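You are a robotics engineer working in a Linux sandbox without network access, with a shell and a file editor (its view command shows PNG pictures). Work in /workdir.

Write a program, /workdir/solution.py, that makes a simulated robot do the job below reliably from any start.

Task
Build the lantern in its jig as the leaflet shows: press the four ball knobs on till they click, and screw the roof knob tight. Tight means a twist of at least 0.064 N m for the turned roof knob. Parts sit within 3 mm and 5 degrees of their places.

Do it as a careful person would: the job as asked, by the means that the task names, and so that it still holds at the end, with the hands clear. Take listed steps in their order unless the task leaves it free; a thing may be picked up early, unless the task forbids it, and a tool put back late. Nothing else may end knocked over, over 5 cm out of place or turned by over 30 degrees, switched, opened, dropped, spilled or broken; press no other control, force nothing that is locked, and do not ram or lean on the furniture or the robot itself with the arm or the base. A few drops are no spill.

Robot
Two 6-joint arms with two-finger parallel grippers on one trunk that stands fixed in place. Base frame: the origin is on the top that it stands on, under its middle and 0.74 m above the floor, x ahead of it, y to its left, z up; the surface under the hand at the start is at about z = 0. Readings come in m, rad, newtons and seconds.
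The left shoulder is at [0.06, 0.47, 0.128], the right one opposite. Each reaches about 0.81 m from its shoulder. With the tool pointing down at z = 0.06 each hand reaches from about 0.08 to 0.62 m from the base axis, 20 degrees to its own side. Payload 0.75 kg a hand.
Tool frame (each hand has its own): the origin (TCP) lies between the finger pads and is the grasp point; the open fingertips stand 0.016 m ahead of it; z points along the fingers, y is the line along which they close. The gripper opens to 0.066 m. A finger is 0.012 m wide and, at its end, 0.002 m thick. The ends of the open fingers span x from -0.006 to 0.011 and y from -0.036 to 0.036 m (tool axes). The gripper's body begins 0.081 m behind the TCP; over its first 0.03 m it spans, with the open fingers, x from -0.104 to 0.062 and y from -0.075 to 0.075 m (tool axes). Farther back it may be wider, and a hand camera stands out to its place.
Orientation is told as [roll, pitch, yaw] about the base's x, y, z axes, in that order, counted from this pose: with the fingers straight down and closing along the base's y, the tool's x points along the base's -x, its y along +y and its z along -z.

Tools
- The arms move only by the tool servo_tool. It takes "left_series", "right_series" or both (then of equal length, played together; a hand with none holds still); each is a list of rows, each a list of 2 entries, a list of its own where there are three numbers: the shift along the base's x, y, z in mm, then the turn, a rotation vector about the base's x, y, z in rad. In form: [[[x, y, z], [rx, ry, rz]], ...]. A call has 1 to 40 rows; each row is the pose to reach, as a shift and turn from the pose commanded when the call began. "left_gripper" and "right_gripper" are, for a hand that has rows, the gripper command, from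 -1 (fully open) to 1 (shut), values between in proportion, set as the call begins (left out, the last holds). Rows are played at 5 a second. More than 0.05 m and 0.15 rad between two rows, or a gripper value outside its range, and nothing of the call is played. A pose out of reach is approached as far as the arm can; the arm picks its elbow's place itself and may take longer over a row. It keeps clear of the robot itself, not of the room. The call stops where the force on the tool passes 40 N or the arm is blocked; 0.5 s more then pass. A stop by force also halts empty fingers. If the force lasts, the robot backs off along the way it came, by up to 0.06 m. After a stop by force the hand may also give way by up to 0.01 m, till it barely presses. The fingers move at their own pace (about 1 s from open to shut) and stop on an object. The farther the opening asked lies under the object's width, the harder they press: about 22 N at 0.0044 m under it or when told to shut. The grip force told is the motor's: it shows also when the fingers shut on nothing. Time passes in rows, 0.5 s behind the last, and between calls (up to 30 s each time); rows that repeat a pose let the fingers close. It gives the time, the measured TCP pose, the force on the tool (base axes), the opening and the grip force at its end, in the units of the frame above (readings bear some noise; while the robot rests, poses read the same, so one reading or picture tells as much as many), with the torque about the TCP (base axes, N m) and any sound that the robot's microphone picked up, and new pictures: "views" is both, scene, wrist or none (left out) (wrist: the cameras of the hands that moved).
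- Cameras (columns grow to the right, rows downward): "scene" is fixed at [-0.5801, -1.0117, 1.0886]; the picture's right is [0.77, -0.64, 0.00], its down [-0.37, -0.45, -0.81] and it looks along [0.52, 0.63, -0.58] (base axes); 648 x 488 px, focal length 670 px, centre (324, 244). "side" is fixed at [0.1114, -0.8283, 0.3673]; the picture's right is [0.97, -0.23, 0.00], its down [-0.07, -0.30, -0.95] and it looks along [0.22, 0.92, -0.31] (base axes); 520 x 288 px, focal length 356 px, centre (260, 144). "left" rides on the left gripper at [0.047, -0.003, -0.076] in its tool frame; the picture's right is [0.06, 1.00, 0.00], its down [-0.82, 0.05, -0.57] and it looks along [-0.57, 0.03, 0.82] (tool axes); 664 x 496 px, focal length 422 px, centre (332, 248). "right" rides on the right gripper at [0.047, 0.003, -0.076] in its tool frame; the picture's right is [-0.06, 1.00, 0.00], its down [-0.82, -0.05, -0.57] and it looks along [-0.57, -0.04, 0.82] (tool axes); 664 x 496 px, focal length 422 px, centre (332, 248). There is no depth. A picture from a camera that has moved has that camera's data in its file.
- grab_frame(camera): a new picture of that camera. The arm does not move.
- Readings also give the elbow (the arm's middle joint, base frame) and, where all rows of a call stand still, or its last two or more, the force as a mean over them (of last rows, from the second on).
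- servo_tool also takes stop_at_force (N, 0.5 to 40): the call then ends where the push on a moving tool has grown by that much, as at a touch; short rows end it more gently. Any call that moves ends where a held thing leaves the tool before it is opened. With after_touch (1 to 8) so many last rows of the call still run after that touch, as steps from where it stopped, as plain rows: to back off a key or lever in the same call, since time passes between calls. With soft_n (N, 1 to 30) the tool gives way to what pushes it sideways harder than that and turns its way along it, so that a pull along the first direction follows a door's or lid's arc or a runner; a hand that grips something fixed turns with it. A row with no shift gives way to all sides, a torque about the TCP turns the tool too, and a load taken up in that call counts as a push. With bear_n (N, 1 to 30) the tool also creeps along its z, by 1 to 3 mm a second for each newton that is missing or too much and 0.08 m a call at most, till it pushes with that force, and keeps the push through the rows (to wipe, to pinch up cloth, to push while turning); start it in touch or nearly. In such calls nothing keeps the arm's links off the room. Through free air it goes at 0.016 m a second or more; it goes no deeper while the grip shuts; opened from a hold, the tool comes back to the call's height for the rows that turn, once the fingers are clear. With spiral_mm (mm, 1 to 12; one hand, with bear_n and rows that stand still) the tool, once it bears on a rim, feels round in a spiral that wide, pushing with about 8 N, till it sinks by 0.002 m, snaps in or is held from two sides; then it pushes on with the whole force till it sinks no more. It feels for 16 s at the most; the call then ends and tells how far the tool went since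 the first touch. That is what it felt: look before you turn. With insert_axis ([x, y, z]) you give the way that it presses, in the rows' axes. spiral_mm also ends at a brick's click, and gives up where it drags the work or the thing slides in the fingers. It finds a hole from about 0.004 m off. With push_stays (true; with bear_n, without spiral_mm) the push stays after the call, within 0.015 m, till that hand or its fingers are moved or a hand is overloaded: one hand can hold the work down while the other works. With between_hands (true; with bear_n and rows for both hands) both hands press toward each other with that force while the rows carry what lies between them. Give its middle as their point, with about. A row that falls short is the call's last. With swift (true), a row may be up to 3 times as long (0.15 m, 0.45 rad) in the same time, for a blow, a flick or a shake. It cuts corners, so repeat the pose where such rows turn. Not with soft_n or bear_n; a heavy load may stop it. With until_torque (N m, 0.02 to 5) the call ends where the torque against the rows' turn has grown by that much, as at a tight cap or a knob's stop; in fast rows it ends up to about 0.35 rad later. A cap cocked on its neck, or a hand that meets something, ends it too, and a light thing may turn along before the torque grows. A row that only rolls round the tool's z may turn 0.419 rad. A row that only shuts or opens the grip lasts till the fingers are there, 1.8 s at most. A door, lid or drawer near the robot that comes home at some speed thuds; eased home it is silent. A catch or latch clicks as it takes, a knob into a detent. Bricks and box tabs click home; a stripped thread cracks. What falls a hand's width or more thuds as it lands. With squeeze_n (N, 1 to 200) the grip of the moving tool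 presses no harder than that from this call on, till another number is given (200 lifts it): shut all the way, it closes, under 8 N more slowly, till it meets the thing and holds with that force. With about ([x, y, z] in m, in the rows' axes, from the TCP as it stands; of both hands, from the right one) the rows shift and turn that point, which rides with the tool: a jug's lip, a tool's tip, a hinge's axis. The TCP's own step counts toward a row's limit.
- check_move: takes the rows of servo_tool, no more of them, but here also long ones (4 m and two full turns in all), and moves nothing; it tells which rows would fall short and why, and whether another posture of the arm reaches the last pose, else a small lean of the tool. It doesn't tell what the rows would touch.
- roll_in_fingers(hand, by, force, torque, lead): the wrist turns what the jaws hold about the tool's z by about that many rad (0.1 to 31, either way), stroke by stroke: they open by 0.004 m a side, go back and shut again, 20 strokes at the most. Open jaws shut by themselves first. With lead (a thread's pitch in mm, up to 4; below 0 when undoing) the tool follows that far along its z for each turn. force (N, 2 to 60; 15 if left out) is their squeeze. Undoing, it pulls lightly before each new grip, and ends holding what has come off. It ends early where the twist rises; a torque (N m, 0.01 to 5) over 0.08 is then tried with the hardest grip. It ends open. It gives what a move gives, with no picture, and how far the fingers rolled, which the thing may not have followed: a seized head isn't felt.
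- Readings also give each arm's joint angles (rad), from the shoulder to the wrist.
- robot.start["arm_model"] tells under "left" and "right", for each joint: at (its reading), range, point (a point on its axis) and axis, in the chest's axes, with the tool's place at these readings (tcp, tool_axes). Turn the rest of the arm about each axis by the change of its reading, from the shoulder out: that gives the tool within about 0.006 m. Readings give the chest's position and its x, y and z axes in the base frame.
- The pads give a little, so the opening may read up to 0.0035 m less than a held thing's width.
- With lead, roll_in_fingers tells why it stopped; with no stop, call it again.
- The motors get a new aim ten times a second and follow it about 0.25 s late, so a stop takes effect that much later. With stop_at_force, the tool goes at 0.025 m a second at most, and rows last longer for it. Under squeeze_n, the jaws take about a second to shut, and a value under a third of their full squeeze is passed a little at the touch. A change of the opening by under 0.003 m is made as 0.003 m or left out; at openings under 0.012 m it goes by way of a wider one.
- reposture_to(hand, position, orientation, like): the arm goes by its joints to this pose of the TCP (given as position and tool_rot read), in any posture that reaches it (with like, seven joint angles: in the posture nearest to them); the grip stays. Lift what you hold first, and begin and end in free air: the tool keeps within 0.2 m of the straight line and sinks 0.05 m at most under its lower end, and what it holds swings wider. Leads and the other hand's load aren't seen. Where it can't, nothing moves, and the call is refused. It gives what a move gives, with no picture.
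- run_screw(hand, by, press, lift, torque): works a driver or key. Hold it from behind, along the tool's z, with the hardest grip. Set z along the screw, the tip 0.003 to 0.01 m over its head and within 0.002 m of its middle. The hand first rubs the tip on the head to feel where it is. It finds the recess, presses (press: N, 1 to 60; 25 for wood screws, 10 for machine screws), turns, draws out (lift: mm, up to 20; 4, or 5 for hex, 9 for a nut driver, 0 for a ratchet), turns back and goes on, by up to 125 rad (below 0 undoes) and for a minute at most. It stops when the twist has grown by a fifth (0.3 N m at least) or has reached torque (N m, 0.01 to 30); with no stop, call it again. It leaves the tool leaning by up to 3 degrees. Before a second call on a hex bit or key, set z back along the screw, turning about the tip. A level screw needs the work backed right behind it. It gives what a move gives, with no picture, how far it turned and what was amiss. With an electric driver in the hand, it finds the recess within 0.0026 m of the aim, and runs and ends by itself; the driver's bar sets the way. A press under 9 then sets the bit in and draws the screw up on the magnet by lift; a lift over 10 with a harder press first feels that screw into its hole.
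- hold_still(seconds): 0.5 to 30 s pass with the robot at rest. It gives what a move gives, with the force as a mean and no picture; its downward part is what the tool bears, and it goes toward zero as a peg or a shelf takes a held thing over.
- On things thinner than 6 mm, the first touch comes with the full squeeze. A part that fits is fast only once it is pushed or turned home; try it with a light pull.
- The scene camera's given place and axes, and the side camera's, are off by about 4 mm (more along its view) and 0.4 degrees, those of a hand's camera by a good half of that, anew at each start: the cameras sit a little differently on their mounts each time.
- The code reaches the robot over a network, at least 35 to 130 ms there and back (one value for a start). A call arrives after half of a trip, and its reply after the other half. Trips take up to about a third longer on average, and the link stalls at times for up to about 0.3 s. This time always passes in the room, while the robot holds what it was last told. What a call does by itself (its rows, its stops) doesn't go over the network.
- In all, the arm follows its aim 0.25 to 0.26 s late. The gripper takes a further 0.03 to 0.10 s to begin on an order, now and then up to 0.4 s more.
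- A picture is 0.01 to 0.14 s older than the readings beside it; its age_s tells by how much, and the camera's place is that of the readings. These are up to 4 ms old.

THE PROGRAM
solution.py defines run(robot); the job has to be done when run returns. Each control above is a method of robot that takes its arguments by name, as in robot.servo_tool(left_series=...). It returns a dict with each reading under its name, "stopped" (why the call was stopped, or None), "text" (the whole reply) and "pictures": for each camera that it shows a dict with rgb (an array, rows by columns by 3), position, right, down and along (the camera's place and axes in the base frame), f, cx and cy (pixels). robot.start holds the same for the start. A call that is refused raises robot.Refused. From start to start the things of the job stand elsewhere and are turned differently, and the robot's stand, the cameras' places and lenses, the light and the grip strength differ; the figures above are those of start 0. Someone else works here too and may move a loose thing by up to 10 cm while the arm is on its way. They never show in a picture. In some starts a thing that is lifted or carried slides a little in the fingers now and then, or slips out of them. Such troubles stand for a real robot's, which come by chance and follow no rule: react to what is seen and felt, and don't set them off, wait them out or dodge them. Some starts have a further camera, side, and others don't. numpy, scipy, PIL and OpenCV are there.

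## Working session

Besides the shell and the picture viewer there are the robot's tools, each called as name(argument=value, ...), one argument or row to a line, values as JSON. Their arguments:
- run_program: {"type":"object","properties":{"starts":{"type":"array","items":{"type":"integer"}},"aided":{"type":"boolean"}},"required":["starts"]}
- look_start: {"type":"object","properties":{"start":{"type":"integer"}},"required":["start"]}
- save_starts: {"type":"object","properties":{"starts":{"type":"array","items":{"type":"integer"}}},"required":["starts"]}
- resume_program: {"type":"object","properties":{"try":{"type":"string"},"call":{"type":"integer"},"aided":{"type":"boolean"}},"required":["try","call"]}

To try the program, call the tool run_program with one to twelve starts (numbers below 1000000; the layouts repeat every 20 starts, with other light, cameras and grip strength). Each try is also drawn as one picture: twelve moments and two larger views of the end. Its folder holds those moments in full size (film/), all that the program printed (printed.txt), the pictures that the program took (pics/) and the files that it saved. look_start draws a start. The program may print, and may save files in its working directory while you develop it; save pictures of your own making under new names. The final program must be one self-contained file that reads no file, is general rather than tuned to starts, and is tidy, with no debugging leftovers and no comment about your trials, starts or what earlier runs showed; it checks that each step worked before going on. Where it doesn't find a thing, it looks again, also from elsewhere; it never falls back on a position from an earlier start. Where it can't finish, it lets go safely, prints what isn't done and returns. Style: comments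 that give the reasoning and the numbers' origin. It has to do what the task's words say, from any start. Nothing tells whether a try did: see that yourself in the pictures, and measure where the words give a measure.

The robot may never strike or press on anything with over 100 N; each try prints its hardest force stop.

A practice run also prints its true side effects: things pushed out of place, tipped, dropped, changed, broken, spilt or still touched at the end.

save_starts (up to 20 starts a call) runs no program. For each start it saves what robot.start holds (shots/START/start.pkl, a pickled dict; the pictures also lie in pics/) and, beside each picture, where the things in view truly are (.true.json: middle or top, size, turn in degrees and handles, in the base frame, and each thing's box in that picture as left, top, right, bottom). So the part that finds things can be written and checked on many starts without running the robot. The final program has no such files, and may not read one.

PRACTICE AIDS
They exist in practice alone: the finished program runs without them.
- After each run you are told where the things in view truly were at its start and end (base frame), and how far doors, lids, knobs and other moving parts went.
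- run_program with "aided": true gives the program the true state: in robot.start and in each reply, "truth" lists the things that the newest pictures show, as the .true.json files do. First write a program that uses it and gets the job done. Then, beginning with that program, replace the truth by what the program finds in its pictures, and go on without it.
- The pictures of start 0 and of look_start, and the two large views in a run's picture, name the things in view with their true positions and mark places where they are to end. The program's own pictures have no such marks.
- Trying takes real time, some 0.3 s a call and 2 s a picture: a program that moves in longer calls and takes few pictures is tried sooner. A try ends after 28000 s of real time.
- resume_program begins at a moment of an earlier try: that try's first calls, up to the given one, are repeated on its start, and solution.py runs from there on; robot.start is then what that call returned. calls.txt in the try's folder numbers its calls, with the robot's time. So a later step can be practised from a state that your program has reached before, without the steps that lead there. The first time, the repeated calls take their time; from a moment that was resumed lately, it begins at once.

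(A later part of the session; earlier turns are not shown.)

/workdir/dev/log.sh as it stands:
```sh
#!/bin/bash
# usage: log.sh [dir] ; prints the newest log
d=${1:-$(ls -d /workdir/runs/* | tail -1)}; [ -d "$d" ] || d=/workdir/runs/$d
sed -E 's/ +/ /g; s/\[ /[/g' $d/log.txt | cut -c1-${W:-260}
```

```bash
cd /workdir; cat src/h_plan.py src/i_rig.py src/j_joints.py
```

```text
# ---------------------------------------------------------------- planning

FAR = 40 * MM           # gaps wider than this are all alike
MARGIN = 16 * MM        # kept in fast moves, in which the hand strays by up to about 10 mm


def rows_needed(arm, a, b):
    """Rows from posture a to b: a row may take 50 mm and 0.15 rad, and these keep a reserve."""
    tools = arm.tool(np.linspace(a, b, 9))
    steps = np.array([difference(*pair) for pair in zip(tools[1:], tools)])
    return 8 * max(norm(steps[:, :3]).max() / (44 * MM), norm(steps[:, 3:]).max() / 0.135, abs(b - a).max() / 1.6)


class Space:
    """What one arm has to keep clear of, as things stand now."""

    def __init__(self, world, arm=None, ignore=()):
        self.things = [(body.middle, inverse(body.T), body.shape) for body in world.bodies
                       if not body.arm and body not in ignore]
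        if arm:
            other = world.other(arm)
            self.arm, self.carried, self.clutter = arm, arm.carried(), world.clutter
            self.other = np.vstack([np.r_[other.spheres(q), moved(other.tool(q), other.carried()[1::3])]
                                    for q in [other.q, *other.claim]])

    def gap(self, spheres):
        """The narrowest gap of each set of spheres."""
        points, radii = spheres[..., :3].reshape(-1, 3), spheres[..., 3].ravel()
        distance = np.minimum(points[:, 2], radii + FAR)
        for middle, back, shape in self.things:
            near = np.flatnonzero(norm(points - middle) < shape.radius + distance)
            if len(near):
                beyond = abs(apply(back, points[near])[:, None] - shape.boxes[:, 0]) - shape.boxes[:, 1]
                signed = norm(np.maximum(beyond, 0)) + np.minimum(beyond.max(-1), 0)
                distance[near] = np.minimum(distance[near], signed.min(1))
        return (distance - radii).reshape(spheres.shape[:-1]).min(-1)

    def other_gap(self, spheres):
        """The same for the other arm, which gets a wider berth."""
        points, centres = spheres[..., :3], self.other[:, :3]
        squares = dot(points, points)[..., None] - 2 * points @ centres.T + dot(centres, centres)
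        return ((np.sqrt(abs(squares)) - self.other[:, 3]).min(-1) - spheres[..., 3]).min(-1) - 15 * MM

    def spheres(self, q):
        return np.concatenate([self.arm.spheres(q), moved(self.arm.tool(q), self.carried)], -2)

    def clearance(self, q):
        spheres = self.spheres(q)
        return np.min([self.gap(spheres), self.other_gap(spheres), self.clutter.gap(spheres)], 0)

    def route(self, goal, random, tries=300):
        """Postures that lead to the goal by straight lines in joint space, or None."""
        arm = self.arm
        ends = np.array([arm.q, goal])
        end_gaps = self.clearance(ends) - 1.5 * MM

        def free(a, b):
            # An end that is close to something may be left or neared at a slant.
            path = np.linspace(a, b, 3 + int(norm(b - a) / 0.035))
            need = np.minimum((end_gaps + 0.06 * norm(path[:, None] - ends)).min(1), MARGIN)
            return (arm.chain.outreach(path).min() > 0.08
                    and all((self.clearance(path[k::3]) > need[k::3]).all() for k in range(3)))

        def raised(q, height):
            straight = arm.joints(shifted(arm.tool(q), height * EZ))
            if arm.chain.allows(straight) and norm(straight - q) < 1:
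                return straight
            return np.clip(q + height / 0.5 * np.array([0, -1, 0, 0, 0, 0]), arm.chain.low, arm.chain.high)

        def shortened(path):
            out, i = [], 0
            while i < len(path) - 1:
                i = next(j for j in range(len(path) - 1, i, -1) if j == i + 1 or free(path[i], path[j]))
                out.append(path[i])
            return out

        if free(*ends):
            return [goal]
        # Grow a tree of paths from each end, first straight up and then at random, till they meet.
        trees = [[ends[0]]], [[ends[1]]]
        for attempt in range(tries):
            side = attempt % 2
            if attempt < 8:
                path, q = trees[side][0], raised(ends[side], (0.04, 0.09, 0.15, 0.22)[attempt // 2])
            else:
                q = raised(ends[0] + random.random() * (ends[1] - ends[0]), 0.15) + 0.35 * random.standard_normal(6)
                q = np.clip(q, arm.chain.low, arm.chain.high)
                path = min(trees[side], key=lambda p: norm(p[-1] - q))
                q = path[-1] + (q - path[-1]) * min(1, 0.6 / norm(q - path[-1]))
            if free(path[-1], q):
                trees[side].append(path + [q])
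                others = trees[1 - side]
                meet = others[-1] if attempt < 8 else min(others, key=lambda p: norm(p[-1] - q))
                if free(q, meet[-1]):
                    return shortened((path + [q] + meet[::-1])[::1 - 2 * side])
        return None


def vantages(world, arm, points, weights, distances, elevations, random, liking=None):
    """Postures from which the arm's camera sees most of the weighted points, best first. With
    several rows of weights, it has to see some of each."""
    count = 4000
    weights = np.atleast_2d(weights).T / np.sum(weights, -1)
    aims = points[random.choice(len(points), (count, 3), p=weights.mean(1))].mean(1)
    elevation, azimuth = random.uniform(*elevations, count) * DEG, random.uniform(-np.pi, np.pi, count)
    cameras = spin(2, azimuth) @ spin(1, np.pi / 2 + elevation) @ spin(2, random.uniform(-np.pi, np.pi, count))
    cameras[:, :3, 3] = aims - cameras[:, :3, 2] * random.uniform(*distances, (count, 1))
    cameras = cameras @ spin(0, random.uniform(-0.3, 0.15, count))
    cameras[0] = arm.camera.T
    tools = cameras @ inverse(arm.camera.local)
    postures = arm.joints(tools)
    # The hand stays above the tallest loose part, in case that has been moved unseen.
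    able = arm.chain.allows(postures) & (tools[:, 2, 3] > 0.1)
    cameras, postures = cameras[able], postures[able]

    # In the picture, and not behind the open fingers, which fill its lower corners.
    local = (points - cameras[:, None, :3, 3]) @ cameras[:, :3, :3]
    across, down = np.moveaxis(local[..., :2] / np.maximum(local[..., 2:], 1e-3), -1, 0)
    framed = (abs(across) < 0.72) & (abs(down) < 0.53) & ((down < -0.3) | (abs(across) < 0.28 + 0.36 * down))
    worth = framed * np.minimum(distances[0] / norm(local), 1)
    ease = 1 / (1 + 0.25 * abs(postures - arm.q).max(1)**0.5)
    if liking:
        ease *= liking(cameras[:, :3, 3])

    def merit(shown):
        return np.prod(shown @ weights, -1)**(1 / weights.shape[1])

    space, hidden, rated = Space(world, arm), world.occluders(without=arm), []
    space.carried = both_fingers(OPEN)
    hopes = ease * merit(worth)
    for batch in np.array_split(np.argsort(-hopes), 1 + len(hopes) // 40):
        if not len(batch) or len(rated) > 5 and hopes[batch[0]] < 1.1 * max(rated)[0]:
            break
        for i in batch[space.clearance(postures[batch]) > MARGIN + 6 * MM]:
            if hopes[i] > 0:
                worth[i, framed[i]] *= ~hidden(cameras[i, :3, 3], points[framed[i]])
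                rated.append((ease[i] * merit(worth[i]), i))
    return [postures[i] for value, i in sorted(rated, reverse=True)[:8] if value > 0]


PAD = np.array([2.5, 0, 12]) * MM       # middle of the patch by which a fingertip grips

# For each part: its width between the fingers (mm), how many turns about its axis leave it the
# same, and the places (mm) where the fingers may close on it along its y.
GRIPS = {
    "candle": (48, 18, [(0, 0, 42)]),
    "post": (22, 4, [(0, 0, 94)]),
    "panel": (4, 2, [(x, 0, z) for z in (104, 108, 112) for x in (0, -12, 12, -24, 24)]),
    "frame": (35, 4, [(0, y, 6.8) for y in (-57.5, 57.5)]),
    "ball knob": (22, 18, [(0, 0, 8.5)]),
    "roof": (32, 4, [(0, 0, 50)]),
    "roof knob": (28, 18, [(0, 0, 7.5)]),
}
LIFT = 35               # mm; enough to clear the racks

Plan = collections.namedtuple("Plan", "cost arm grip pick place")


def strain(arm, q):
    """Small for postures far from the stops and from a straight elbow or wrist."""
    room = np.minimum(q - arm.chain.low, arm.chain.high - q)
    return np.where(arm.chain.allows(q), np.exp(-abs(room) / (12 * DEG)) @ [0.3, 0.3, 1, 0.3, 1, 0.3]
                    + 0.1 * q[..., 3]**2, np.inf)


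def grip_at(spot, lean):
    return offset(*spot) @ spin(1, lean) @ pose(rotation=DOWN) @ pose(-PAD)


def plan_grip(world, part, seat, lift, depth):
    """The best way to take the part and set it on its seat with one grip, or None. The far side of
    the jig is only within reach if the hand leans, which it may do about the line of closing.
    `grip` is the tool's pose on the part, once that is turned by `pick` and the seat by `place`."""
    width, count, spots = GRIPS[part.name]
    turns = spin(2, np.arange(count) * 2 * np.pi / count)
    choices = list(itertools.product(spots, np.arange(-60, 61, 5) * DEG))
    grips = np.array([grip_at(*choice) for choice in choices])
    dislike = np.array([1.2 * lean**2 + norm(np.subtract(spot, spots[0]) / (40, 1e3, 10)) for spot, lean in choices])
    space, plans = Space(world, ignore=[part]), []
    for arm in world.arms:
        ends = []
        for T, rise, spare in (part.T, lift, 20), (seat, depth, 8):
            tools = T @ turns @ grips[:, None]
            q = arm.joints(np.array([tools, offset(z=rise) @ tools, tools @ offset(z=-50)]))
            ends.append((strain(arm, q).max(0), q, both_fingers(min(OPEN, (width + spare) * MM))))
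        # With the elbow bent by less than about 55 degrees, fine steps scatter too much for a joint.
        ends[1][0][:] += np.exp((40 * DEG - ends[1][1][1, ..., 2]) / (12 * DEG))
        both = np.isfinite(ends[0][0].min(1) + ends[1][0].min(1))
        for cost, q, fingers in ends:
            able = np.isfinite(cost) & both[:, None]
            if able.any():
                tips, rest = moved(arm.tool(q[0, able]), fingers), arm.spheres(q[0, able])
                close, wide = space.gap(tips + (0, 0, 2 * MM, 0)) / MM, space.gap(rest) / MM
                cost[able] += np.where((close > 1.5) & (wide > 5), 0, np.inf)
                cost[able] += np.exp(-abs(close) / 3) + 2 * np.exp(-abs(wide) / 8)
                # The clutter's map errs on the large side, so it deters but does not forbid.
                for spheres, berth in (tips[:, ::2], 3 * MM), (rest, 10 * MM), (arm.spheres(q[2, able]), 10 * MM):
                    cost[able] += np.logaddexp(0, (berth - world.clutter.gap(spheres)) / (4 * MM))
        total = dislike + ends[0][0].min(1) + ends[1][0].min(1)
        best = total.argmin()
        if np.isfinite(total[best]):
            plans.append(Plan(total[best], arm, grips[best], *(turns[cost[best].argmin()] for cost, _, _ in ends)))
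    return min(plans, key=lambda plan: plan.cost, default=None)


def plan_stroke(world, axis):
    """The arm, grip and angles of the longest clockwise stroke about a knob that stands at `axis`.
    The roof is too high and far for a hand that points straight down, so the wrist cannot simply
    roll: the hand leans, and circles round the knob."""
    space, strokes = Space(world, ignore=[world.knob]), []
    angles = np.arange(360, -360, -4) * DEG
    for arm, lean in itertools.product(world.arms, np.arange(-45, 46, 5) * DEG):
        grip = grip_at((0, 0, 8.5), lean)
        q = arm.joints(axis @ spin(2, angles) @ grip)
        good = arm.chain.allows(q) & (q[:, 2] > 32 * DEG) & (space.gap(arm.spheres(q)) > MARGIN)
        good[1:] &= abs(np.diff(q, axis=0)).max(1) < 0.3
        for first, after in np.flatnonzero(np.diff(np.r_[0, good, 0])).reshape(-1, 2):
            span = min(angles[first] - angles[after - 1], 270 * DEG)
            strokes.append((span - 1.5 * lean**2 + 0.5 * q[first:after, 2].mean(), arm, grip, angles[first], span))
    return max(strokes, key=lambda stroke: stroke[0])[1:] if strokes else None


# ---------------------------------------------------------------- moving and looking

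class Trouble(Exception):
    """A step did not work; the text says what was seen or felt."""


def eased(count):
    """Shares of the way for each row, with a gentle start and end."""
    speeds = np.minimum(np.minimum(np.arange(1, count + 1), np.arange(count, 0, -1)), 3)
    return np.cumsum(speeds) / speeds.sum()


def opening(arm, width):
    return {arm.name + "_gripper": float(np.clip(1 - 2 * width / OPEN, -1, 1))}


class Rig:
    def __init__(self, robot):
        self.robot = robot
        self.world = World(robot.start)
        self.random = np.random.default_rng(1)
        self.sounds = ""

    def play(self, paths, **options):
        """Sends each arm's commanded poses as one call."""
        for arm, poses in paths.items():
            steps = [difference(T, arm.command) for T in poses]
            options[arm.name + "_series"] = [[(s[:3] / MM).tolist(), s[3:].tolist()] for s in steps]
        try:
            reply = self.robot.servo_tool(**options)
        except self.robot.Refused as refusal:
            raise Trouble(f"a move was refused: {refusal}") from refusal
        self.sounds += f" {reply.get('heard') or ''}"
        for arm in self.world.arms:
            arm.read(reply)
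        for arm, poses in paths.items():
            arm.command = poses[-1]
            if reply["stopped"]:
                arm.lose_command()
        return reply

    def follow(self, arm, postures, torques=0.0, **options):
        """Through these true postures. Each joint is led by its friction while it moves, and that
        lead is taken off in the last row, so that the arm does not creep on."""
        headings = np.clip(np.diff(np.r_[[arm.q], postures], axis=0) / 1.5e-3, -1, 1)
        headings[-1] = np.clip((postures[-1] - np.r_[[arm.q], postures][-4:][0]) / 1.5e-3, -1, 1)
        rests = np.array([arm.rest_for(q) for q in postures]) + torques / STIFFNESS
        led = rests + LEAD * headings
        poses = [arm.command]
        for T in arm.chain.tool(np.r_[led, led[-1:], rests[-1:]]):
            way = difference(T, poses[-1])
            count = 1 + int(max(norm(way[:3]) / 0.049, norm(way[3:]) / 0.145))
            poses += [nudged(poses[-1], way * (k + 1) / count) for k in range(count)]
        poses = np.array(poses[1:])
        for part in np.array_split(poses, 1 + (len(poses) - 1) // 40):
            reply = self.play({arm: part}, **options)
            if reply["stopped"]:
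                raise Trouble(f"the {arm.name} arm stopped: {reply['stopped']}")
        return reply

    def travel(self, arm, goal, then=(), **options):
        """Round all that is known. The other arm draws back if it is in the way, also of the
        postures that are to follow."""
        postures = np.array([goal, *then])
        space = Space(self.world, arm)
        crowded = space.other_gap(space.spheres(postures)).min() < MARGIN
        route = None if crowded else space.route(goal, self.random, tries=12)
        if route is None:
            if not self.draw_back(self.world.other(arm)):
                self.draw_back(arm)
                self.draw_back(self.world.other(arm))
            route = Space(self.world, arm).route(goal, self.random)
        self.drive(arm, route, **options)

    def draw_back(self, arm):
        """To a folded posture over the arm's own foot, pointing ahead."""
        goal = np.r_[np.array([0, -120, 105, 0, 90]) * DEG, np.clip(arm.q[5], -2, 2)]
        route = Space(self.world, arm).route(goal, self.random) if norm(goal - arm.q) > 0.1 else []
        self.drive(arm, route or [])
        return route is not None

    def drive(self, arm, route, **options):
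        if route is None:
            raise Trouble(f"no free way for the {arm.name} arm")
        for q in route:
            count = int(np.ceil(rows_needed(arm, arm.q, q))) + 2
            self.follow(arm, arm.q + np.outer(eased(count), q - arm.q), **options)
            arm.learn_lag(q - arm.q)

    def glide(self, arm, T, step=12 * MM, **options):
        """In a straight line to a true pose."""
        start = arm.T
        way = difference(T, start)
        count = 2 + int(max(norm(way[:3]) / step, norm(way[3:]) / 0.1))
        return self.follow(arm, arm.joints(np.array([nudged(start, way * share) for share in eased(count)])), **options)

    def settle(self, arm, T, point, tolerance, tries=10):
        """Brings a point of the tool frame, and the tool's turn, to within the tolerances of T.
        Every joint that is moved lands about 1 mrad off, so as few as possible are."""
        subsets = np.array(list(itertools.product((0, 1), repeat=6)))[1:]
        for attempt in range(tries + 1):
            here = arm.T @ pose(point)
            error = difference(T @ pose(point), here) / tolerance
            if abs(error).max() < 1 or attempt == tries:
                note('  settle', attempt, error * tolerance / spread(1, 1))  #dev
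                return abs(error).max() < 1
            J = arm.chain.jacobian(arm.q, here[:3, 3]) / tolerance[:, None] * subsets[:, None]
            steps = np.linalg.solve(J.swapaxes(1, 2) @ J + np.eye(6) / 0.1**2, (error @ J)[..., None])
            left = error - (J @ steps)[..., 0]
            step = steps[np.argmin((left**4).sum(1) + 0.04 * subsets.sum(1)), :, 0]
            goal = arm.q + step
            self.follow(arm, np.linspace(arm.q, goal, 2 + int(abs(step).max() / 0.01))[1:])
            if VERBOSE: note('   step', error * tolerance / spread(1, 1), step * 1e3, (goal - arm.q) * 1e3)  #dev
            arm.trim = np.clip(arm.trim + 0.6 * (goal - arm.q), -1.2 * BAND, 1.2 * BAND)

    def look(self, *arms):
        reply = self.play({arm: [arm.command] for arm in arms}, views="wrist")
        fit = self.world.orient({arm.name: reply["pictures"][arm.name] for arm in arms})
        for view in fit.views:
            self.world.clutter.carve(view, fit.hidden)
        return fit

    def grip(self, arm, width, **options):
        """The fingers take up to a second, and may start half a second late."""
        rows = 4 + int(5 * abs(width - arm.width) / OPEN)
        return self.play({arm: [arm.command] * rows}, **opening(arm, width), **options)

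    def view_from(self, arm, points, weights, distances, elevations, liking=None):
        """Takes the arm to where its camera sees these points well."""
        for q in vantages(self.world, arm, points, weights, distances, elevations, self.random, liking):
            if norm(q - arm.q) < 0.01 and arm.width > OPEN - 4 * MM:
                return True
            route = Space(self.world, arm).route(q, self.random, tries=40)
            if route:
                self.drive(arm, route[:-1])
                self.drive(arm, route[-1:], **opening(arm, OPEN))
                return True
        return False
VERBOSE = False  #dev


# ---------------------------------------------------------------- the lantern

# seat(): the pose of the part that goes there, from its mates as they stand now. spots: where on
# the part it enters. depth: mm from first touch to seat; over: mm above first touch at which it
# is clear of everything; bite: mm that it has to be seen inside to count as entered.
# tolerance: for the aim. forces: N with which it is pressed home, one after the other.
Joint = collections.namedtuple("Joint", "name seat mates spots depth over bite tolerance forces")


def assembly(world):
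    """The leaflet's steps 2 to 8, each as its parts and their joints. Step 1, the base, is in the jig."""
    base, frame, roof = world.base, world.frame, world.roof

    def aim(*degrees):
        return spread((0.45, 0.45, 1.7), degrees)       # the joints have about half a millimetre of play

    def socket(corner):
        return base.T @ offset(*corner * PITCH, BASE_TOP)

    def dowel(post):
        return apply(post.T, (POST_LENGTH + 15) * MM * EZ)

    def grooves(one, other):
        ends = []
        for post, facing in (one, other), (other, one):
            mouths = apply(post.T @ spin(2, np.pi / 4), circle(8.5, POST_LENGTH, count=4) * MM)
            ends.append(mouths[norm(mouths - dowel(facing)).argmin()])
        along = ends[1] - ends[0]
        return pose(np.mean(ends, 0) - POST_LENGTH * MM * EZ) @ spin(2, np.arctan2(along[1], along[0]))

    def on_dowels():
        tops = apply(inverse(base.T), [dowel(post) for post in posts])
        twist = np.mean([a * y - b * x for (a, b), (x, y, _) in zip(CORNERS, tops)]) / (2 * PITCH * MM)
        return base.T @ offset(*tops.mean(0)[:2] / MM, BASE_TOP + POST_LENGTH) @ spin(2, twist)

    def on_dowel(post):
        return pose(dowel(post) - (15 - FRAME_THICKNESS) * MM * EZ)

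    middle = np.zeros((1, 3))
    yield [world.candle], [Joint("well", lambda: base.T @ offset(z=19), [base], circle(24, 0, count=4) * MM,
                                 7, 25, 1.3, aim(1, 1, 5), [1])]
    yield world.posts, [Joint(f"socket {k}", functools.partial(socket, corner), [base], middle - 14 * MM * EZ,
                              14, 25, 1.3, aim(0.8, 0.8, 0.8), [2]) for k, corner in enumerate(CORNERS)]
    posts = sorted(world.posts, key=lambda post: post.joint)
    sides = [[posts[k - 1], posts[k]] for k in range(4)]
    yield world.panels, [Joint(f"side {k}", functools.partial(grooves, *side), side, np.array([-EX, EX]) * 48 * MM,
                               POST_LENGTH, 33, 1.3, aim(0.8, 0.8, 0.35), [2]) for k, side in enumerate(sides)]
    yield [frame], [Joint("dowels", on_dowels, posts, rectangle(PITCH, PITCH, 0) * MM,
                          20, 20, 1.3, aim(0.8, 0.8, 0.35), [2])]
    # A ball clicks at 12 to 16 N.
    yield world.balls, [Joint(f"dowel {k}", functools.partial(on_dowel, post), [post], middle,
                              10, 20, 1.3, aim(1.5, 1.5, 5), [8, 12, 15, 18, 21, 24, 28]) for k, post in enumerate(posts)]
    yield [roof], [Joint("opening", lambda: frame.T @ offset(z=2), [frame], rectangle(39, 39, 0) * MM,
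                         8, 25, 1.3, aim(1, 1, 0.5), [2])]
    # The knob slips over the stud's tip by 2.3 mm; from there on it has to be turned.
    yield [world.knob], [Joint("stud", lambda: roof.T @ offset(z=STUD_TOP - 2.3), [roof], middle,
                               2.3, 20, 1.3, aim(1, 1, 5), [2])]
```

```bash
cd /workdir; cat src/k_look.py; cat dev/harness.py; cat dev/stub.py
```

```text
# ---------------------------------------------------------------- looking round

def told(tag, fit, part, before):  #dev
    note(' ', tag, part.name, fit.scores.astype(int), [len(o) for o in fit.sought], 'marks', [int(100 * agreement(v.marks)) for v in fit.views], 'by', difference(part.T, before) / spread(1, 1), *(['hand', part.belief.x[part.slot] / spread(1, 1)] if part.arm else []))  #dev
    snap(tag, fit, fit.sought)  #dev
def surface_points(body):
    return apply(body.T, np.r_[body.shape.edges[::2, 0], body.shape.corners])


class Surveyor(Rig):
    def find_station(self):
        """The fixed camera gives the station's place roughly, and the hands' cameras confirm it."""
        state = self.robot.start
        for _ in range(3):
            world, scene = self.world, state["pictures"]["scene"]
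            place_station(world, station_guess(world, View(scene, world.cameras["scene"])))
            fit = world.orient({"scene": scene, **state["pictures"]})
            scores = sorted(agreement(view.marks) for view in fit.views)
            for view in fit.views:
                if view.camera.arm:
                    fit.add([(view, finger) for finger in view.camera.arm.fingers], 0.6)
            world.leaflet.pivot = leaflet_guess(world, fit.views)
            fit.add([(view, world.leaflet) for view in fit.views], 0.4)
            snap('start', fit)  #dev
            note('station', world.jig.T[:2, 3] / MM, np.array(scores) * 100)  #dev
            world.clutter.clear(world.landmarks)
            world.clutter.clear([world.leaflet])
            if scores[-2] > 0.55:
                return
            # The arms may hide too much of it.
            for arm in world.arms:
                self.draw_back(arm)
            state = {**state, **self.play({arm: [arm.command] for arm in world.arms}, views="both")}
            self.world = World(state)
        raise Trouble("the jig and the racks are nowhere to be seen")

    def look_down(self, cells, weights, side=None):
        """One picture from above, by the arm that has most to look at. Tells how well it shows each cell."""
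        world = self.world
        shares = [weights * (0.01 + (norm(cells - arm.chain.shoulder) < 0.68)) for arm in world.arms]
        side = np.argmax([share.sum() for share in shares]) if side is None else side
        arm = world.arms[side]
        eye = arm.camera.T[:3, 3]

        def elsewhere(eyes):
            return np.minimum(norm(eyes - eye) / 0.12, 1)

        if not self.view_from(arm, cells, shares[side], (0.32, 0.46), (50, 90), elsewhere):
            self.draw_back(world.other(arm))
            self.view_from(arm, cells, shares[side], (0.32, 0.55), (40, 90), elsewhere)
        fit = self.look(arm)
        view = fit.views[0]
        fit.add([(view, finger) for finger in arm.fingers], 0.6)
        take_stock(world, view, fit.hidden)
        snap('survey', fit)  #dev
        shown = view.inside(view.project(cells), 20) & ~fit.hidden(view.T[:3, 3], cells, arm)
        return shown * np.minimum(1, 0.42 / norm(cells - view.T[:3, 3]))**3

    def survey(self, wanted, near=None, least=0):
        """Looks over the bench from ever new places until the wanted parts are found, and then at
        what seems to stand close to them."""
        world, clutter = self.world, self.world.clutter
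        cells = grid(np.arange(0.02, 0.7, 0.025), np.arange(-0.6, 0.61, 0.025), 12 * MM).reshape(-1, 3)
        cells = cells[Space(world).gap(np.c_[cells, 0 * cells[:, 0]][:, None]) > 11 * MM]
        weights = 1 / (1 + (norm(cells - world.jig.middle) / 0.45)**6)
        if near is not None:
            weights = 0.02 * weights + np.exp(-(norm((cells - near)[:, :2]) / 0.12)**2)
        for count in range(24):
            if count >= least and all(part.found for part in wanted):
                break
            weights *= 1 - 0.75 * self.look_down(cells, weights, count % 2 if count < least else None)
        note('survey', count)  #dev
        for _ in range(4):
            weights = np.zeros(clutter.levels.shape)
            for part in wanted:
                weights += part.loose * np.maximum(1 - norm(clutter.cells - part.T[:3, 3]) / 0.2, 0)
            weights *= (clutter.levels > 3) & (clutter.looks < 4)
            note('clutter %.0f' % weights.sum())  #dev
            if weights.sum() < 5:
                break
            self.look_down(clutter.cells[weights > 0] + 40 * MM * EZ, weights[weights > 0])

    def watch(self, watcher, part, mates, spots, used):
        """Brings a hand's camera to where it sees the part and its mates, above all near these
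        spots, from a side not yet used."""
        groups = [surface_points(part)] + ([np.vstack([surface_points(mate) for mate in mates])] if mates else [])
        points, middle = np.vstack(groups), spots.mean(0)
        weights = []
        for k, group in enumerate(groups):
            member = np.repeat(np.arange(len(groups)), [len(g) for g in groups]) == k
            near = member[:, None] * np.exp(-norm(points[:, None] - spots) / (15 * MM))
            weights.append((near / near.sum(0)).mean(1) + 0.5 * member / len(group))

        def liking(eyes):
            bearings = unit((eyes - middle)[:, :2])
            fresh = np.prod([1 - 0.8 * (bearings @ old)**2 for old in used[-2:]], axis=0)
            if part.shape.dark:
                # A panel has to show its face, and not against the dark room behind the robot.
                fresh = fresh * (0.05 + (bearings @ part.T[:2, 1])**2) * np.where(bearings[:, 0] > 0.3, 0.5, 1)
            return fresh

        self.view_from(watcher, points, np.array(weights), (0.19, 0.32), (18, 50), liking)
        used.append(unit((watcher.camera.T[:3, 3] - middle)[:2]))

    def locate(self, part, arms, doubts, least=0.5):
        """Refines a part that stands in the room. False if these hands' cameras do not show it."""
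        firm, part.firm = part.firm, False
        fit = self.look(*arms)
        part.firm = firm
        before = part.T  #dev
        found = fit.seek(part, doubts, least)
        told('locate', fit, part, before)  #dev
        return found

    def inspect(self, part, doubts):
        """The same, from up to three places chosen for it."""
        near, far = sorted(self.world.arms, key=lambda arm: norm(arm.chain.shoulder - part.middle))
        used = []
        for arm in near, far, near:
            self.watch(arm, part, [], part.middle[None], used)
            if self.locate(part, [arm], doubts, 0.6):
                return True
        return False

    def search(self, part):
        """For a part that is not where it was thought to be."""
        note('SEARCH', part.name)  #dev
        if part.name in PATCHES:
            part.found = False
            self.survey([part], part.T[:3, 3])
        else:
            part.found = True
            part.found = self.inspect(part, [spread(0.3, 0.3), spread(2, 2), spread((10, 10, 4), (3, 3, 8))])
        if not part.found:
            raise Trouble(f"a {part.name} is nowhere to be seen")
"""Development harness: builds the program from src/, logs calls, saves overlays."""
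import glob,sys,types,pickle,time,os,re
import numpy as np, cv2
def load():
    m=types.ModuleType('sol'); sys.modules['sol']=m
    for f in sorted(glob.glob('/workdir/src/[a-z]_*.py')): exec(compile(open(f).read(),f,'exec'),m.__dict__)
    return m
class Logged:
    def __init__(s,robot):
        s._r=robot; s.start=robot.start; s.Refused=robot.Refused; s.n=0; s.f=open('calls.pkl','wb'); s.clock=robot.start['clock']; s.log=open('log.txt','w',buffering=1)
        s.dump('start',{},robot.start)
    def dump(s,name,k,r):
        r=dict(r); r['pictures']={c:{**p,'rgb':cv2.imencode('.jpg',p['rgb'],[1,96,cv2.IMWRITE_JPEG_SAMPLING_FACTOR,cv2.IMWRITE_JPEG_SAMPLING_FACTOR_444])[1]} for c,p in r.get('pictures',{}).items()}
        pickle.dump((name,k,r),s.f); s.f.flush()
    def say(s,*a): print('%d/%.0f'%(s.n,s.clock),*a,file=s.log)
    def __getattr__(s,name):
        def f(**k):
            r=getattr(s._r,name)(**k); s.n+=1; s.clock=r.get('clock',s.clock); s.dump(name,k,r)
            if r.get('stopped'): s.say('STOPPED',r['stopped'])
            extra=[l for l in r['text'].splitlines() if not re.match(r'(clock|left|right|chest)',l)]
            if extra: s.say('TEXT',extra)
            return r
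        return f
def calls(d):
    f=open(f'/workdir/runs/{d}/calls.pkl','rb')
    while True:
        try: n,k,r=pickle.load(f)
        except Exception: return
        for p in r['pictures'].values(): p['rgb']=cv2.imdecode(p['rgb'],1)
        yield n,k,r
def draw(view,outlines,text):
    im=view.rgb[...,::-1].copy()
    for l in outlines:
        if l.view is view:
            ok=(abs(l.misses)<1)&(l.trust>.25) if hasattr(l,'found') else np.ones(len(l))
            for p,k in zip(l.pixels,ok): cv2.circle(im,tuple(np.int32(p*16)),11,(0,255,0) if k else (0,0,255),-1,cv2.LINE_AA,4)
    cv2.putText(im,str(text),(5,18),0,0.55,(0,255,255),2); return im
def setup(robot):
    S=load(); R=Logged(robot); np.set_printoptions(suppress=True,precision=1,floatmode='fixed',linewidth=200); os.makedirs('o',exist_ok=True)
    S.note=R.say
    def snap(tag,fit,extra=()):
        for v in fit.views: cv2.imwrite('o/%04d_%s_%s.jpg'%(R.n,v.camera.name[0],tag),draw(v,list(v.marks)+fit.outlines+list(extra),'%d %s %s'%(R.n,v.camera.name,tag)))
    S.snap=snap
    def checkpoint(rig,k):
        r=rig.robot; rig.robot=None; pickle.dump((R.n,rig),open('ck%s.pkl'%k,'wb')); rig.robot=r; R.say('CHECKPOINT',k,'cpu %.0f'%time.process_time())
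    S.checkpoint=checkpoint
    return S,R
def restore(R,d,k):
    n,rig=pickle.load(open(f'/workdir/runs/{d}/ck{k}.pkl','rb')); rig.robot=R; R.n=n; open('first','w').write(str(n))
    for a in rig.world.arms: a.read(R.start)
    return rig
class Done(BaseException): pass
class Replay:
    """Feeds recorded replies to the program, whatever it asks for."""
    class Refused(Exception): pass
    def __init__(s,d,first,stop=10**9):
        s.it=calls(d); s.start=next(s.it)[2]; s.stop=stop
        s.n=int(open(f'/workdir/runs/{d}/first').read()) if os.path.exists(f'/workdir/runs/{d}/first') else 0
        while s.n<first: s.last=next(s.it)[2]; s.n+=1
    def __getattr__(s,name):
        def f(**k):
            if s.n>=s.stop: raise Done
            try: _,s.args,s.last=next(s.it)
            except StopIteration: raise Done
            s.n+=1; return s.last
        return f
def replay(d,k,stop=10**9,ckdir=None,quiet=False,keep=None):
    """Runs the steps from checkpoint k on recorded replies; gives S, rig, robot, and the frames' locals at the stop."""
    S=load(); np.set_printoptions(suppress=True,precision=1,floatmode='fixed',linewidth=200)
    if k:
        n,rig=pickle.load(open(f'/workdir/runs/{ckdir or d}/ck{k}.pkl','rb')); R=rig.robot=Replay(d,n,stop)
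    else:
        R=Replay(d,0,stop); rig=S.Builder(R)
    if not quiet: S.note=lambda *a:print(R.n,*a)
    os.makedirs('/workdir/v/o',exist_ok=True)
    def snap(tag,fit,extra=()):
        S.last_fit=fit
        if keep is not None: keep.append((R.n,tag,*pickle.loads(pickle.dumps((rig.world,fit.views)))))
        for v in fit.views: cv2.imwrite('/workdir/v/o/%04d_%s_%s.jpg'%(R.n,v.camera.name[0],tag),draw(v,list(v.marks)+fit.outlines+list(extra),'%d %s %s'%(R.n,v.camera.name,tag)))
    S.snap=snap; L={}
    try:
        for step in list(rig.steps())[k:]: step()
    except BaseException as e:
        import traceback
        if not isinstance(e,Done): traceback.print_exc()
        tb=e.__traceback__
        while tb: L[tb.tb_frame.f_code.co_name]=tb.tb_frame.f_locals; tb=tb.tb_next
    return S,rig,R,L
import sys,traceback
sys.path[:0]=['/workdir/dev']
import harness
def run(robot):
    S,R=harness.setup(robot); cfg=open('/workdir/dev/cfg').read().split()
    a,b=int(cfg[0]),int(cfg[1])
    rig=harness.restore(R,cfg[2],a) if a else S.Builder(R)
    for k,step in list(enumerate(rig.steps()))[a:b]:
        try:
            step(); S.checkpoint(rig,k+1)
        except Exception as e:
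            R.say('FAIL',k,repr(e),[f.name+':%d'%f.lineno for f in traceback.extract_tb(e.__traceback__)][1:])
            return
```

```bash
cd /workdir; ls runs/017_start43 | head -40; for n in 46 47 44 55; do echo == $n; W=200 dev/log.sh 017_start$n | grep STROKE | tail -n 12 | cut -d' ' -f1,3-; done
```

```text
calls.pkl
calls.txt
ck1.pkl
ck10.pkl
ck11.pkl
ck12.pkl
ck13.pkl
ck14.pkl
ck15.pkl
ck16.pkl
ck17.pkl
ck18.pkl
ck19.pkl
ck2.pkl
ck20.pkl
ck3.pkl
ck4.pkl
ck5.pkl
ck6.pkl
ck7.pkl
ck8.pkl
ck9.pkl
film
film.png
log.txt
o
pics
printed.txt
solution.py
== 46
669/1444 h 61.7 sq 5 w 27.3 27.3 twist -0.019 [-0.2 -0.4 -1.1 0.0 0.0 0.1] [(-2.0, 0, 0.148), (176.0, 0, 0.209)]
674/1467 h 61.1 sq 5 w 27.2 27.4 twist -0.074 [-0.4 0.4 -1.6 0.2 -0.0 0.4] []
679/1490 h 60.6 sq 5 w 27.3 27.6 twist -0.133 [0.4 0.6 -0.5 0.1 0.1 0.2] []
688/1517 h 60.5 sq 5 w 27.4 27.6 twist -0.098 [-0.1 -0.9 -0.7 -0.1 -0.1 0.2] [(-2.0, 0, 0.148), (-8.0, 0, 0.208)]
694/1540 h 60.6 sq 5 w 27.4 27.6 twist -0.079 [-0.2 -0.6 -1.1 -0.1 0.1 0.3] [(-3.0, 0, 0.148), (-9.0, 0, 0.208)]
701/1564 h 60.5 sq 3 w 27.6 27.6 twist -0.069 [0.5 -1.0 -1.1 -0.0 0.1 0.2] [(-2.0, 0, 0.148), (-9.0, 0, 0.208)]
707/1587 h 60.5 sq 8 w 27.4 27.4 twist -0.119 [-0.1 -0.6 -0.7 -0.2 0.0 0.5] [(-3.0, 0, 0.148), (-12.0, 0, 0.209)]
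713/1610 h 60.6 sq 12 w 27.4 27.4 twist -0.073 [-0.0 -0.3 0.1 -0.1 0.0 0.4] [(-3.0, 0, 0.148), (-16.0, 0, 0.209)]
719/1633 h 60.6 sq 17 w 27.3 27.3 twist -0.149 [0.3 -0.2 -0.2 -0.1 0.0 0.4] [(-3.0, 0, 0.148), (-16.0, 0, 0.209)]
726/1657 h 60.5 sq 200 w 27.0 27.0 twist -0.181 [1.1 0.1 0.1 -0.1 -0.1 1.2] [(-5.0, 0, 0.148), (-18.0, 0, 0.209)]
732/1679 h 60.5 sq 200 w 27.0 26.9 twist -0.223 [3.3 1.4 0.0 -0.2 -0.2 1.6] [(-5.0, 0, 0.148), (-17.0, 0, 0.209)]
738/1702 h 60.6 sq 5 w 27.6 27.7 twist -0.041 [-0.1 0.7 -0.9 -0.0 0.1 0.5] [(-4.0, 0, 0.148), (-17.0, 0, 0.208)]
== 47
673/1441 h 60.7 sq 5 w 27.2 27.5 twist -0.038 [3.0 2.2 -0.9 0.2 0.1 0.5] []
681/1461 h 60.7 sq 5 w 27.5 27.5 twist -0.007 [2.4 2.4 0.7 0.1 -0.2 0.1] [(-2.0, 1, 0.148), (-37.0, 1, 0.209)]
688/1480 h 60.6 sq 5 w 27.5 27.5 twist -0.037 [1.3 1.2 -0.8 -0.0 0.0 0.3] []
696/1500 h 60.6 sq 5 w 27.5 27.5 twist -0.049 [0.2 0.8 -0.7 0.3 0.0 0.2] [(-2.0, 0, 0.148), (-37.0, 0, 0.208)]
703/1518 h 60.7 sq 5 w 27.5 27.5 twist -0.052 [-1.0 0.2 -1.0 0.1 0.2 -0.3] [(-2.0, 0, 0.148), (-37.0, 0, 0.208)]
712/1540 h 60.6 sq 3 w 27.5 27.5 twist -0.073 [1.9 1.7 0.0 0.2 -0.2 0.1] [(-2.0, 0, 0.148), (-37.0, 0, 0.208)]
721/1560 h 60.6 sq 8 w 27.5 27.5 twist -0.014 [0.9 2.4 -0.1 0.2 -0.1 0.2] [(-3.0, 0, 0.148), (-37.0, 0, 0.209)]
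731/1583 h 60.7 sq 12 w 27.5 27.2 twist -0.053 [2.0 1.4 -0.6 0.1 0.2 0.4] [(-3.0, 0, 0.148), (-37.0, 0, 0.209)]
738/1601 h 60.7 sq 17 w 27.2 27.2 twist -0.119 [0.4 -0.2 -0.9 0.0 0.2 0.5] [(-4.0, 0, 0.148), (-38.0, 0, 0.209)]
744/1618 h 60.6 sq 200 w 26.9 26.6 twist -0.045 [5.4 3.2 -0.5 0.2 0.2 1.2] [(-5.0, 0, 0.148), (-40.0, 0, 0.209)]
750/1634 h 60.7 sq 200 w 26.9 25.6 twist -0.001 [6.8 3.3 0.1 0.0 0.1 0.7] [(-5.0, 1, 0.148), (-39.0, 1, 0.209)]
760/1657 h 60.7 sq 5 w 27.5 27.5 twist -0.033 [1.9 2.9 1.5 -0.1 -0.3 0.1] [(-3.0, 1, 0.148), (-38.0, 1, 0.209)]
== 44
728/1542 h 62.3 sq 5 w 27.6 27.6 twist -0.018 [0.4 -0.0 -2.6 -0.3 0.1 0.4] [(-91.0, 0, 0.148), (-51.0, 0, 0.209)]
737/1566 h 61.9 sq 5 w 27.3 27.3 twist -0.007 [0.4 -0.7 1.5 -0.2 -0.2 0.3] []
744/1587 h 61.4 sq 5 w 27.6 27.6 twist -0.021 [0.2 -0.4 -0.5 -0.1 -0.0 0.4] []
751/1607 h 61.0 sq 5 w 27.6 27.6 twist -0.035 [0.3 -0.9 -0.9 -0.2 -0.1 0.3] [(-92.0, 0, 0.148), (-98.0, 1, 0.209)]
756/1626 h 60.7 sq 5 w 27.6 27.0 twist -0.039 [4.0 -3.0 -1.0 -0.4 -0.1 -0.0] []
761/1646 h 60.8 sq 5 w 27.6 24.5 twist 0.041 [7.6 -5.5 0.8 -0.2 -0.2 -0.6] []
771/1670 h 60.7 sq 5 w 27.3 27.6 twist -0.019 [-0.4 -1.0 -0.1 -0.2 0.0 0.3] [(-93.0, 0, 0.149), (-110.0, 0, 0.209)]
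778/1690 h 60.8 sq 5 w 27.3 27.6 twist -0.036 [-0.5 -0.6 -1.2 -0.1 -0.0 0.6] [(-93.0, 0, 0.148), (-111.0, 0, 0.208)]
785/1709 h 60.6 sq 3 w 27.6 27.6 twist 0.033 [0.0 -0.4 -1.1 -0.2 -0.1 0.4] [(-92.0, 0, 0.148), (-110.0, 0, 0.208)]
792/1729 h 60.7 sq 8 w 27.3 27.6 twist 0.005 [-1.1 0.4 -1.1 -0.1 0.1 0.3] [(-93.0, 0, 0.148), (-111.0, 0, 0.209)]
798/1747 h 60.7 sq 12 w 27.0 27.3 twist -0.014 [-2.1 0.6 -0.5 -0.3 0.2 0.6] [(-93.0, 0, 0.149), (-111.0, 0, 0.209)]
806/1768 h 60.7 sq 17 w 27.0 27.3 twist -0.013 [0.3 0.5 -0.9 -0.3 -0.0 0.6] [(-93.0, 0, 0.148), (-111.0, 0, 0.208)]
== 55
728/1609 h 63.3 sq 5 w 27.5 27.5 twist 0.004 [-1.2 -0.4 -0.6 0.1 0.3 0.1] []
734/1634 h 62.6 sq 5 w 27.4 27.4 twist 0.025 [-1.1 0.1 0.0 -0.1 0.2 0.1] []
744/1663 h 61.9 sq 5 w 27.4 27.4 twist -0.013 [-0.9 0.4 -0.8 0.3 0.2 0.0] [(-92.0, 0, 0.149), (1.0, 0, 0.21)]
752/1691 h 61.2 sq 5 w 27.2 27.4 twist -0.135 [1.0 0.2 -0.4 -0.2 0.2 0.4] []
758/1716 h 60.7 sq 5 w 27.2 27.5 twist 0.025 [0.9 0.1 -0.1 -0.1 0.2 0.4] []
764/1740 h 60.7 sq 5 w 27.4 27.5 twist -0.007 [1.4 0.3 0.1 -0.1 0.1 0.5] [(-93.0, 0, 0.148), (145.0, 0, 0.208)]
773/1767 h 60.6 sq 5 w 27.5 27.4 twist -0.016 [-0.7 -0.8 -2.9 0.3 0.5 -0.1] [(-93.0, 0, 0.149), (145.0, 0, 0.21)]
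780/1792 h 60.6 sq 5 w 27.5 27.5 twist -0.017 [1.4 -0.4 -2.6 -0.0 0.2 0.3] [(-93.0, 0, 0.148), (145.0, 0, 0.208)]
790/1821 h 60.6 sq 3 w 27.5 27.7 twist -0.058 [0.8 1.9 0.8 -0.2 0.1 0.6] [(-92.0, 0, 0.148), (146.0, 0, 0.209)]
796/1845 h 60.6 sq 8 w 27.4 27.5 twist -0.048 [2.1 0.8 1.6 -0.2 -0.1 0.6] [(-93.0, 0, 0.148), (145.0, 0, 0.208)]
805/1874 h 60.6 sq 12 w 27.4 27.4 twist -0.144 [0.4 -0.7 -2.9 -0.0 0.1 0.5] [(-93.0, 0, 0.148), (145.0, 0, 0.208)]
814/1903 h 60.6 sq 17 w 27.2 27.4 twist -0.067 [0.8 0.2 1.5 -0.2 0.1 1.0] [(-94.0, 0, 0.148), (144.0, 0, 0.209)]
```

```bash
cd /workdir; W=170 dev/log.sh 017_start44 | awk '/FETCH ball/{p=1} /FETCH roof/{p=0} p' | grep -v -E "settle|locate|measure|CHECKP" | head -n 90
```

```text
389/794 FETCH ball knob right lean -35 cost 1.5 [0.0 0.0 8.5] [192.1 -470.2] [378.6 13.8]
396/811 gripped 20.8 [0.0 0.6 -0.6 -0.1 0.2 -0.1]
408/842 peck 4.0 [0.1 0.4 -1.7] [0.2 9.7 1.1 -0.7 -0.7 -1.0]
409/843 peck 7.0 [0.2 0.7 -4.3] [0.6 12.4 4.9 -0.0 -6.1 -3.0]
410/844 peck 10.0 [0.5 0.9 -8.3] [1.0 18.6 6.6 -0.8 -8.9 -2.2]
411/845 gaps [0.5 0.6 -8.5]
412/847 stage [0.4 1.1 1.6 0.2 -0.1 -0.0]
413/849 lowered 8 [-1.3 -1.0 1.4 -0.2 0.1 0.2]
414/850 lowered 12 [-1.7 -3.2 -0.5 -0.6 0.5 0.5]
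415/852 lowered 15 [-1.3 -2.4 -0.9 -1.0 0.7 0.6]
416/854 lowered 18 [-1.5 -2.3 -0.9 -1.0 0.7 0.7]
417/855 lowered 21 [-1.2 -1.9 -1.0 -1.3 0.8 0.6]
418/857 lowered 24 [-1.3 -1.6 -1.1 -1.6 1.0 1.0]
419/858 lowered 28 [-1.5 -1.8 -1.2 -1.8 1.0 1.4]
423/866 PLACED ball knob [-0.4 -0.4 1.3 0.1 -0.1 0.1]
423/866 MISHAP the ball knob has not clicked
423/866 FETCH ball knob left lean 25 cost 1.0 [0.0 0.0 8.5] [378.1 13.4] [378.5 13.8]
437/892 gripped 20.5 [0.2 -1.7 1.3 -0.2 -0.4 -0.0]
438/893 stage [-0.2 -0.4 1.5 -0.4 0.1 -0.0]
439/895 lowered 8 [-0.7 1.5 0.7 0.1 0.4 0.1]
440/897 TEXT ['heard: snap']
440/897 lowered 12 [-0.4 1.9 -1.4 0.7 0.6 -0.0]
444/904 PLACED ball knob [-0.4 0.6 0.8 -0.1 -0.0 -0.1]
444/904 FETCH ball knob right lean -25 cost 0.9 [0.0 0.0 8.5] [244.1 -372.1] [266.9 13.5]
452/921 gripped 20.8 [0.5 -0.5 0.0 0.1 -0.1 0.0]
465/957 peck 4.0 [0.3 0.6 -0.8] [0.9 10.2 2.0 -1.5 -3.4 0.2]
466/958 peck 7.0 [0.6 1.6 -1.7] [0.4 13.0 1.1 -0.3 -7.3 -0.3]
467/959 peck 10.0 [0.5 1.7 -7.1] [1.0 23.6 0.4 -1.2 -5.0 0.6]
468/960 gaps [0.6 1.0 -7.4]
469/961 stage [0.4 0.9 1.7 0.3 -0.2 -0.1]
470/963 lowered 8 [-0.1 -1.8 1.4 -0.1 -0.2 -0.1]
471/965 lowered 12 [-1.1 -3.2 -1.4 -0.9 0.3 -0.1]
472/966 lowered 15 [-0.3 -2.0 -1.6 -0.8 0.2 -0.1]
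473/968 lowered 18 [-0.4 -1.8 -1.7 -1.0 0.2 -0.3]
474/970 lowered 21 [-0.7 -2.2 -1.7 -1.4 0.4 -0.4]
475/971 lowered 24 [-0.7 -1.8 -1.8 -1.5 0.4 -0.3]
476/973 lowered 28 [-1.1 -2.2 -1.8 -1.8 0.6 -0.8]
480/980 PLACED ball knob [0.2 -0.4 1.7 0.1 0.0 0.2]
480/980 MISHAP the ball knob has not clicked
480/980 FETCH ball knob left lean 20 cost 0.7 [0.0 0.0 8.5] [266.5 13.6] [266.3 14.0]
489/1002 gripped 20.5 [-0.7 -0.2 -0.4 0.3 0.2 0.0]
490/1004 stage [-0.1 -0.7 1.6 -0.2 -0.1 -0.0]
491/1006 lowered 8 [-0.4 1.3 1.4 0.1 0.1 0.0]
492/1007 lowered 12 [-0.8 2.6 0.6 0.4 0.1 0.2]
493/1009 TEXT ['heard: snap']
493/1009 lowered 15 [-0.3 1.2 -1.5 1.1 0.6 0.3]
497/1016 PLACED ball knob [-0.5 0.5 0.4 -0.1 -0.0 -0.1]
497/1016 FETCH ball knob right lean -20 cost 0.8 [0.0 0.0 8.5] [180.6 -278.4] [378.7 -98.3]
504/1029 gripped 21.1 [-0.1 0.5 0.4 0.4 -0.0 0.2]
522/1070 peck 4.0 [0.3 0.6 -0.8] [0.3 8.9 3.5 -0.2 -6.4 -2.3]
523/1071 peck 7.0 [0.3 0.4 -5.0] [-0.4 17.1 4.0 0.8 -5.3 -3.1]
524/1072 peck 10.0 [0.3 0.3 -8.2] [-0.2 23.9 3.1 -0.2 -3.0 -1.9]
525/1073 gaps [0.5 0.5 -8.4]
526/1075 stage [0.6 0.7 1.6 0.6 -0.1 -0.3]
527/1076 lowered 8 [-0.2 0.4 1.2 0.3 -0.3 -0.1]
528/1078 lowered 12 [-1.5 -2.2 -1.3 -0.2 0.4 0.1]
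529/1080 lowered 15 [-0.9 -1.2 -2.1 -0.5 0.3 0.2]
530/1081 lowered 18 [-1.6 -1.7 -2.2 -0.7 0.7 0.3]
531/1083 lowered 21 [-1.4 -1.9 -2.4 -0.9 0.6 0.4]
532/1084 lowered 24 [-1.0 -1.1 -2.5 -1.1 0.8 0.4]
533/1086 lowered 28 [-1.5 -2.1 -2.5 -1.3 1.0 0.5]
537/1094 PLACED ball knob [0.3 0.0 1.7 -0.0 0.0 -0.1]
537/1094 MISHAP the ball knob has not clicked
537/1094 FETCH ball knob right lean 20 cost 0.7 [0.0 0.0 8.5] [378.8 -98.7] [378.5 -98.8]
548/1113 gripped 20.5 [-0.2 0.6 -0.7 -0.2 -0.0 -0.4]
549/1115 stage [0.5 0.9 2.0 0.1 -0.3 0.0]
550/1117 lowered 8 [-0.9 -1.0 1.7 -0.1 0.0 0.1]
551/1118 TEXT ['heard: snap']
551/1118 lowered 12 [-1.6 -2.0 0.3 -0.4 0.4 0.1]
555/1126 PLACED ball knob [0.1 -0.0 0.6 -0.0 -0.0 0.1]
555/1126 FETCH ball knob right lean 10 cost 0.6 [0.0 0.0 8.5] [458.2 -394.2] [266.6 -98.2]
564/1142 gripped 20.5 [0.6 -0.2 -0.1 -0.3 -0.0 0.1]
587/1186 peck 4.0 [0.1 0.2 -5.2] [-0.7 22.3 -0.9 1.4 0.7 -1.1]
588/1187 peck 7.0 [0.6 0.8 -6.8] [-1.0 26.8 -1.8 1.4 -1.0 -1.5]
589/1188 peck 10.0 [0.4 1.1 -8.5] [-0.7 31.1 -2.2 2.3 -0.9 -1.4]
590/1189 gaps [0.2 0.0 -8.4]
591/1190 stage [0.2 0.9 1.7 0.4 0.1 0.1]
592/1192 lowered 8 [0.1 -0.6 1.3 -0.0 0.1 0.0]
593/1194 lowered 12 [-0.3 -1.1 0.1 -0.1 0.1 -0.0]
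594/1196 TEXT ['heard: snap']
594/1196 lowered 15 [-0.2 -1.3 -3.1 -0.6 0.4 -0.1]
598/1202 PLACED ball knob [0.1 -0.3 0.4 0.1 -0.0 0.0]
```

```bash
cd /workdir; for n in 40 43; do echo == $n; W=150 dev/log.sh 017_start$n | grep -v -E "settle|locate|measure|CHECKP" | grep -B9 -A3 "pop"; done; cat dev/an4.py | head -20
```

```text
== 40
407/843 peck 16.0 [-0.1 0.4 -8.3] [-1.4 20.7 -0.9 5.3 1.4 -3.8]
408/844 gaps [-0.1 0.3 -8.5]
409/846 stage [0.4 0.5 1.3 0.2 -0.2 -0.1]
410/847 lowered 8 [-1.3 -2.7 1.2 -0.3 0.0 -0.1]
411/849 lowered 12 [-2.0 -3.8 -0.2 -1.0 0.5 0.1]
412/851 lowered 15 [-1.2 -2.6 -0.9 -1.3 0.6 -0.0]
413/852 lowered 18 [-1.2 -2.9 -0.9 -1.8 0.7 0.1]
414/854 TEXT ['heard: snap']
414/854 lowered 21 [-0.9 -2.5 -1.3 -1.9 0.9 -0.1]
415/857 TEXT ['heard: pop']
418/862 PLACED ball knob [-0.0 0.3 1.4 -0.1 -0.0 -0.1]
418/862 MISHAP the ball knob has not clicked
418/862 FETCH ball knob left lean 20 cost 0.8 [0.0 0.0 8.5] [377.1 67.3] [377.1 67.0]
== 43
495/1027 FETCH ball knob left lean 10 cost 0.4 [0.0 0.0 8.5] [260.4 118.7] [260.9 118.4]
501/1037 gripped 20.5 [0.2 -0.3 0.8 0.1 -0.1 -0.3]
502/1038 stage [-0.2 -0.2 1.2 -0.2 -0.0 -0.0]
503/1040 lowered 8 [-0.6 0.4 0.9 -0.1 -0.0 -0.0]
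504/1042 lowered 12 [-0.4 1.1 -1.3 0.5 0.2 -0.1]
505/1044 lowered 15 [-1.1 2.8 -2.5 0.8 0.4 -0.0]
506/1045 lowered 18 [-0.8 1.4 -4.3 0.9 0.6 -0.0]
507/1047 TEXT ['heard: snap']
507/1047 lowered 21 [-0.8 1.8 -4.6 1.1 0.7 -0.0]
508/1050 TEXT ['heard: pop']
511/1054 PLACED ball knob [-0.0 0.1 1.2 -0.1 -0.1 -0.0]
511/1054 MISHAP the ball knob has not clicked
511/1054 FETCH ball knob left lean 10 cost 0.4 [0.0 0.0 8.5] [260.5 118.8] [260.5 118.7]
from lib import *
import re
def raw(d):
    f=open(d+'/calls.pkl','rb')
    while True:
        try: n,k,r=pickle.load(f)
        except Exception: return
        r['pictures']={c:{**p,'rgb':None} for c,p in r['pictures'].items()}
        yield n,k,r
if __name__=='__main__':
  rows=[]
  for d in sorted(glob.glob(f'/workdir/runs/{sys.argv[1]}*')):
    C=[r for _,_,r in raw(d)]; ch={h:Chain(C[0]['arm_model'][h],C[0]['chest position']) for h in('left','right')}; cur=None
    for l in open(d+'/log.txt'):
        if 'FETCH' in l: m=re.search(r'FETCH (.*) (left|right) lean (\S+)',l); cur=[m[1],m[2],int(m[3]),0,0,0]; ms=0
        elif cur:
            n=int(l.split('/')[0])
            if ' measure ' in l: ms+=1
            if 'peck 4.0' in l: cur[3]+=1
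            if 'settle' in l and ms>1: cur[4]+=int(l.split()[2])
```

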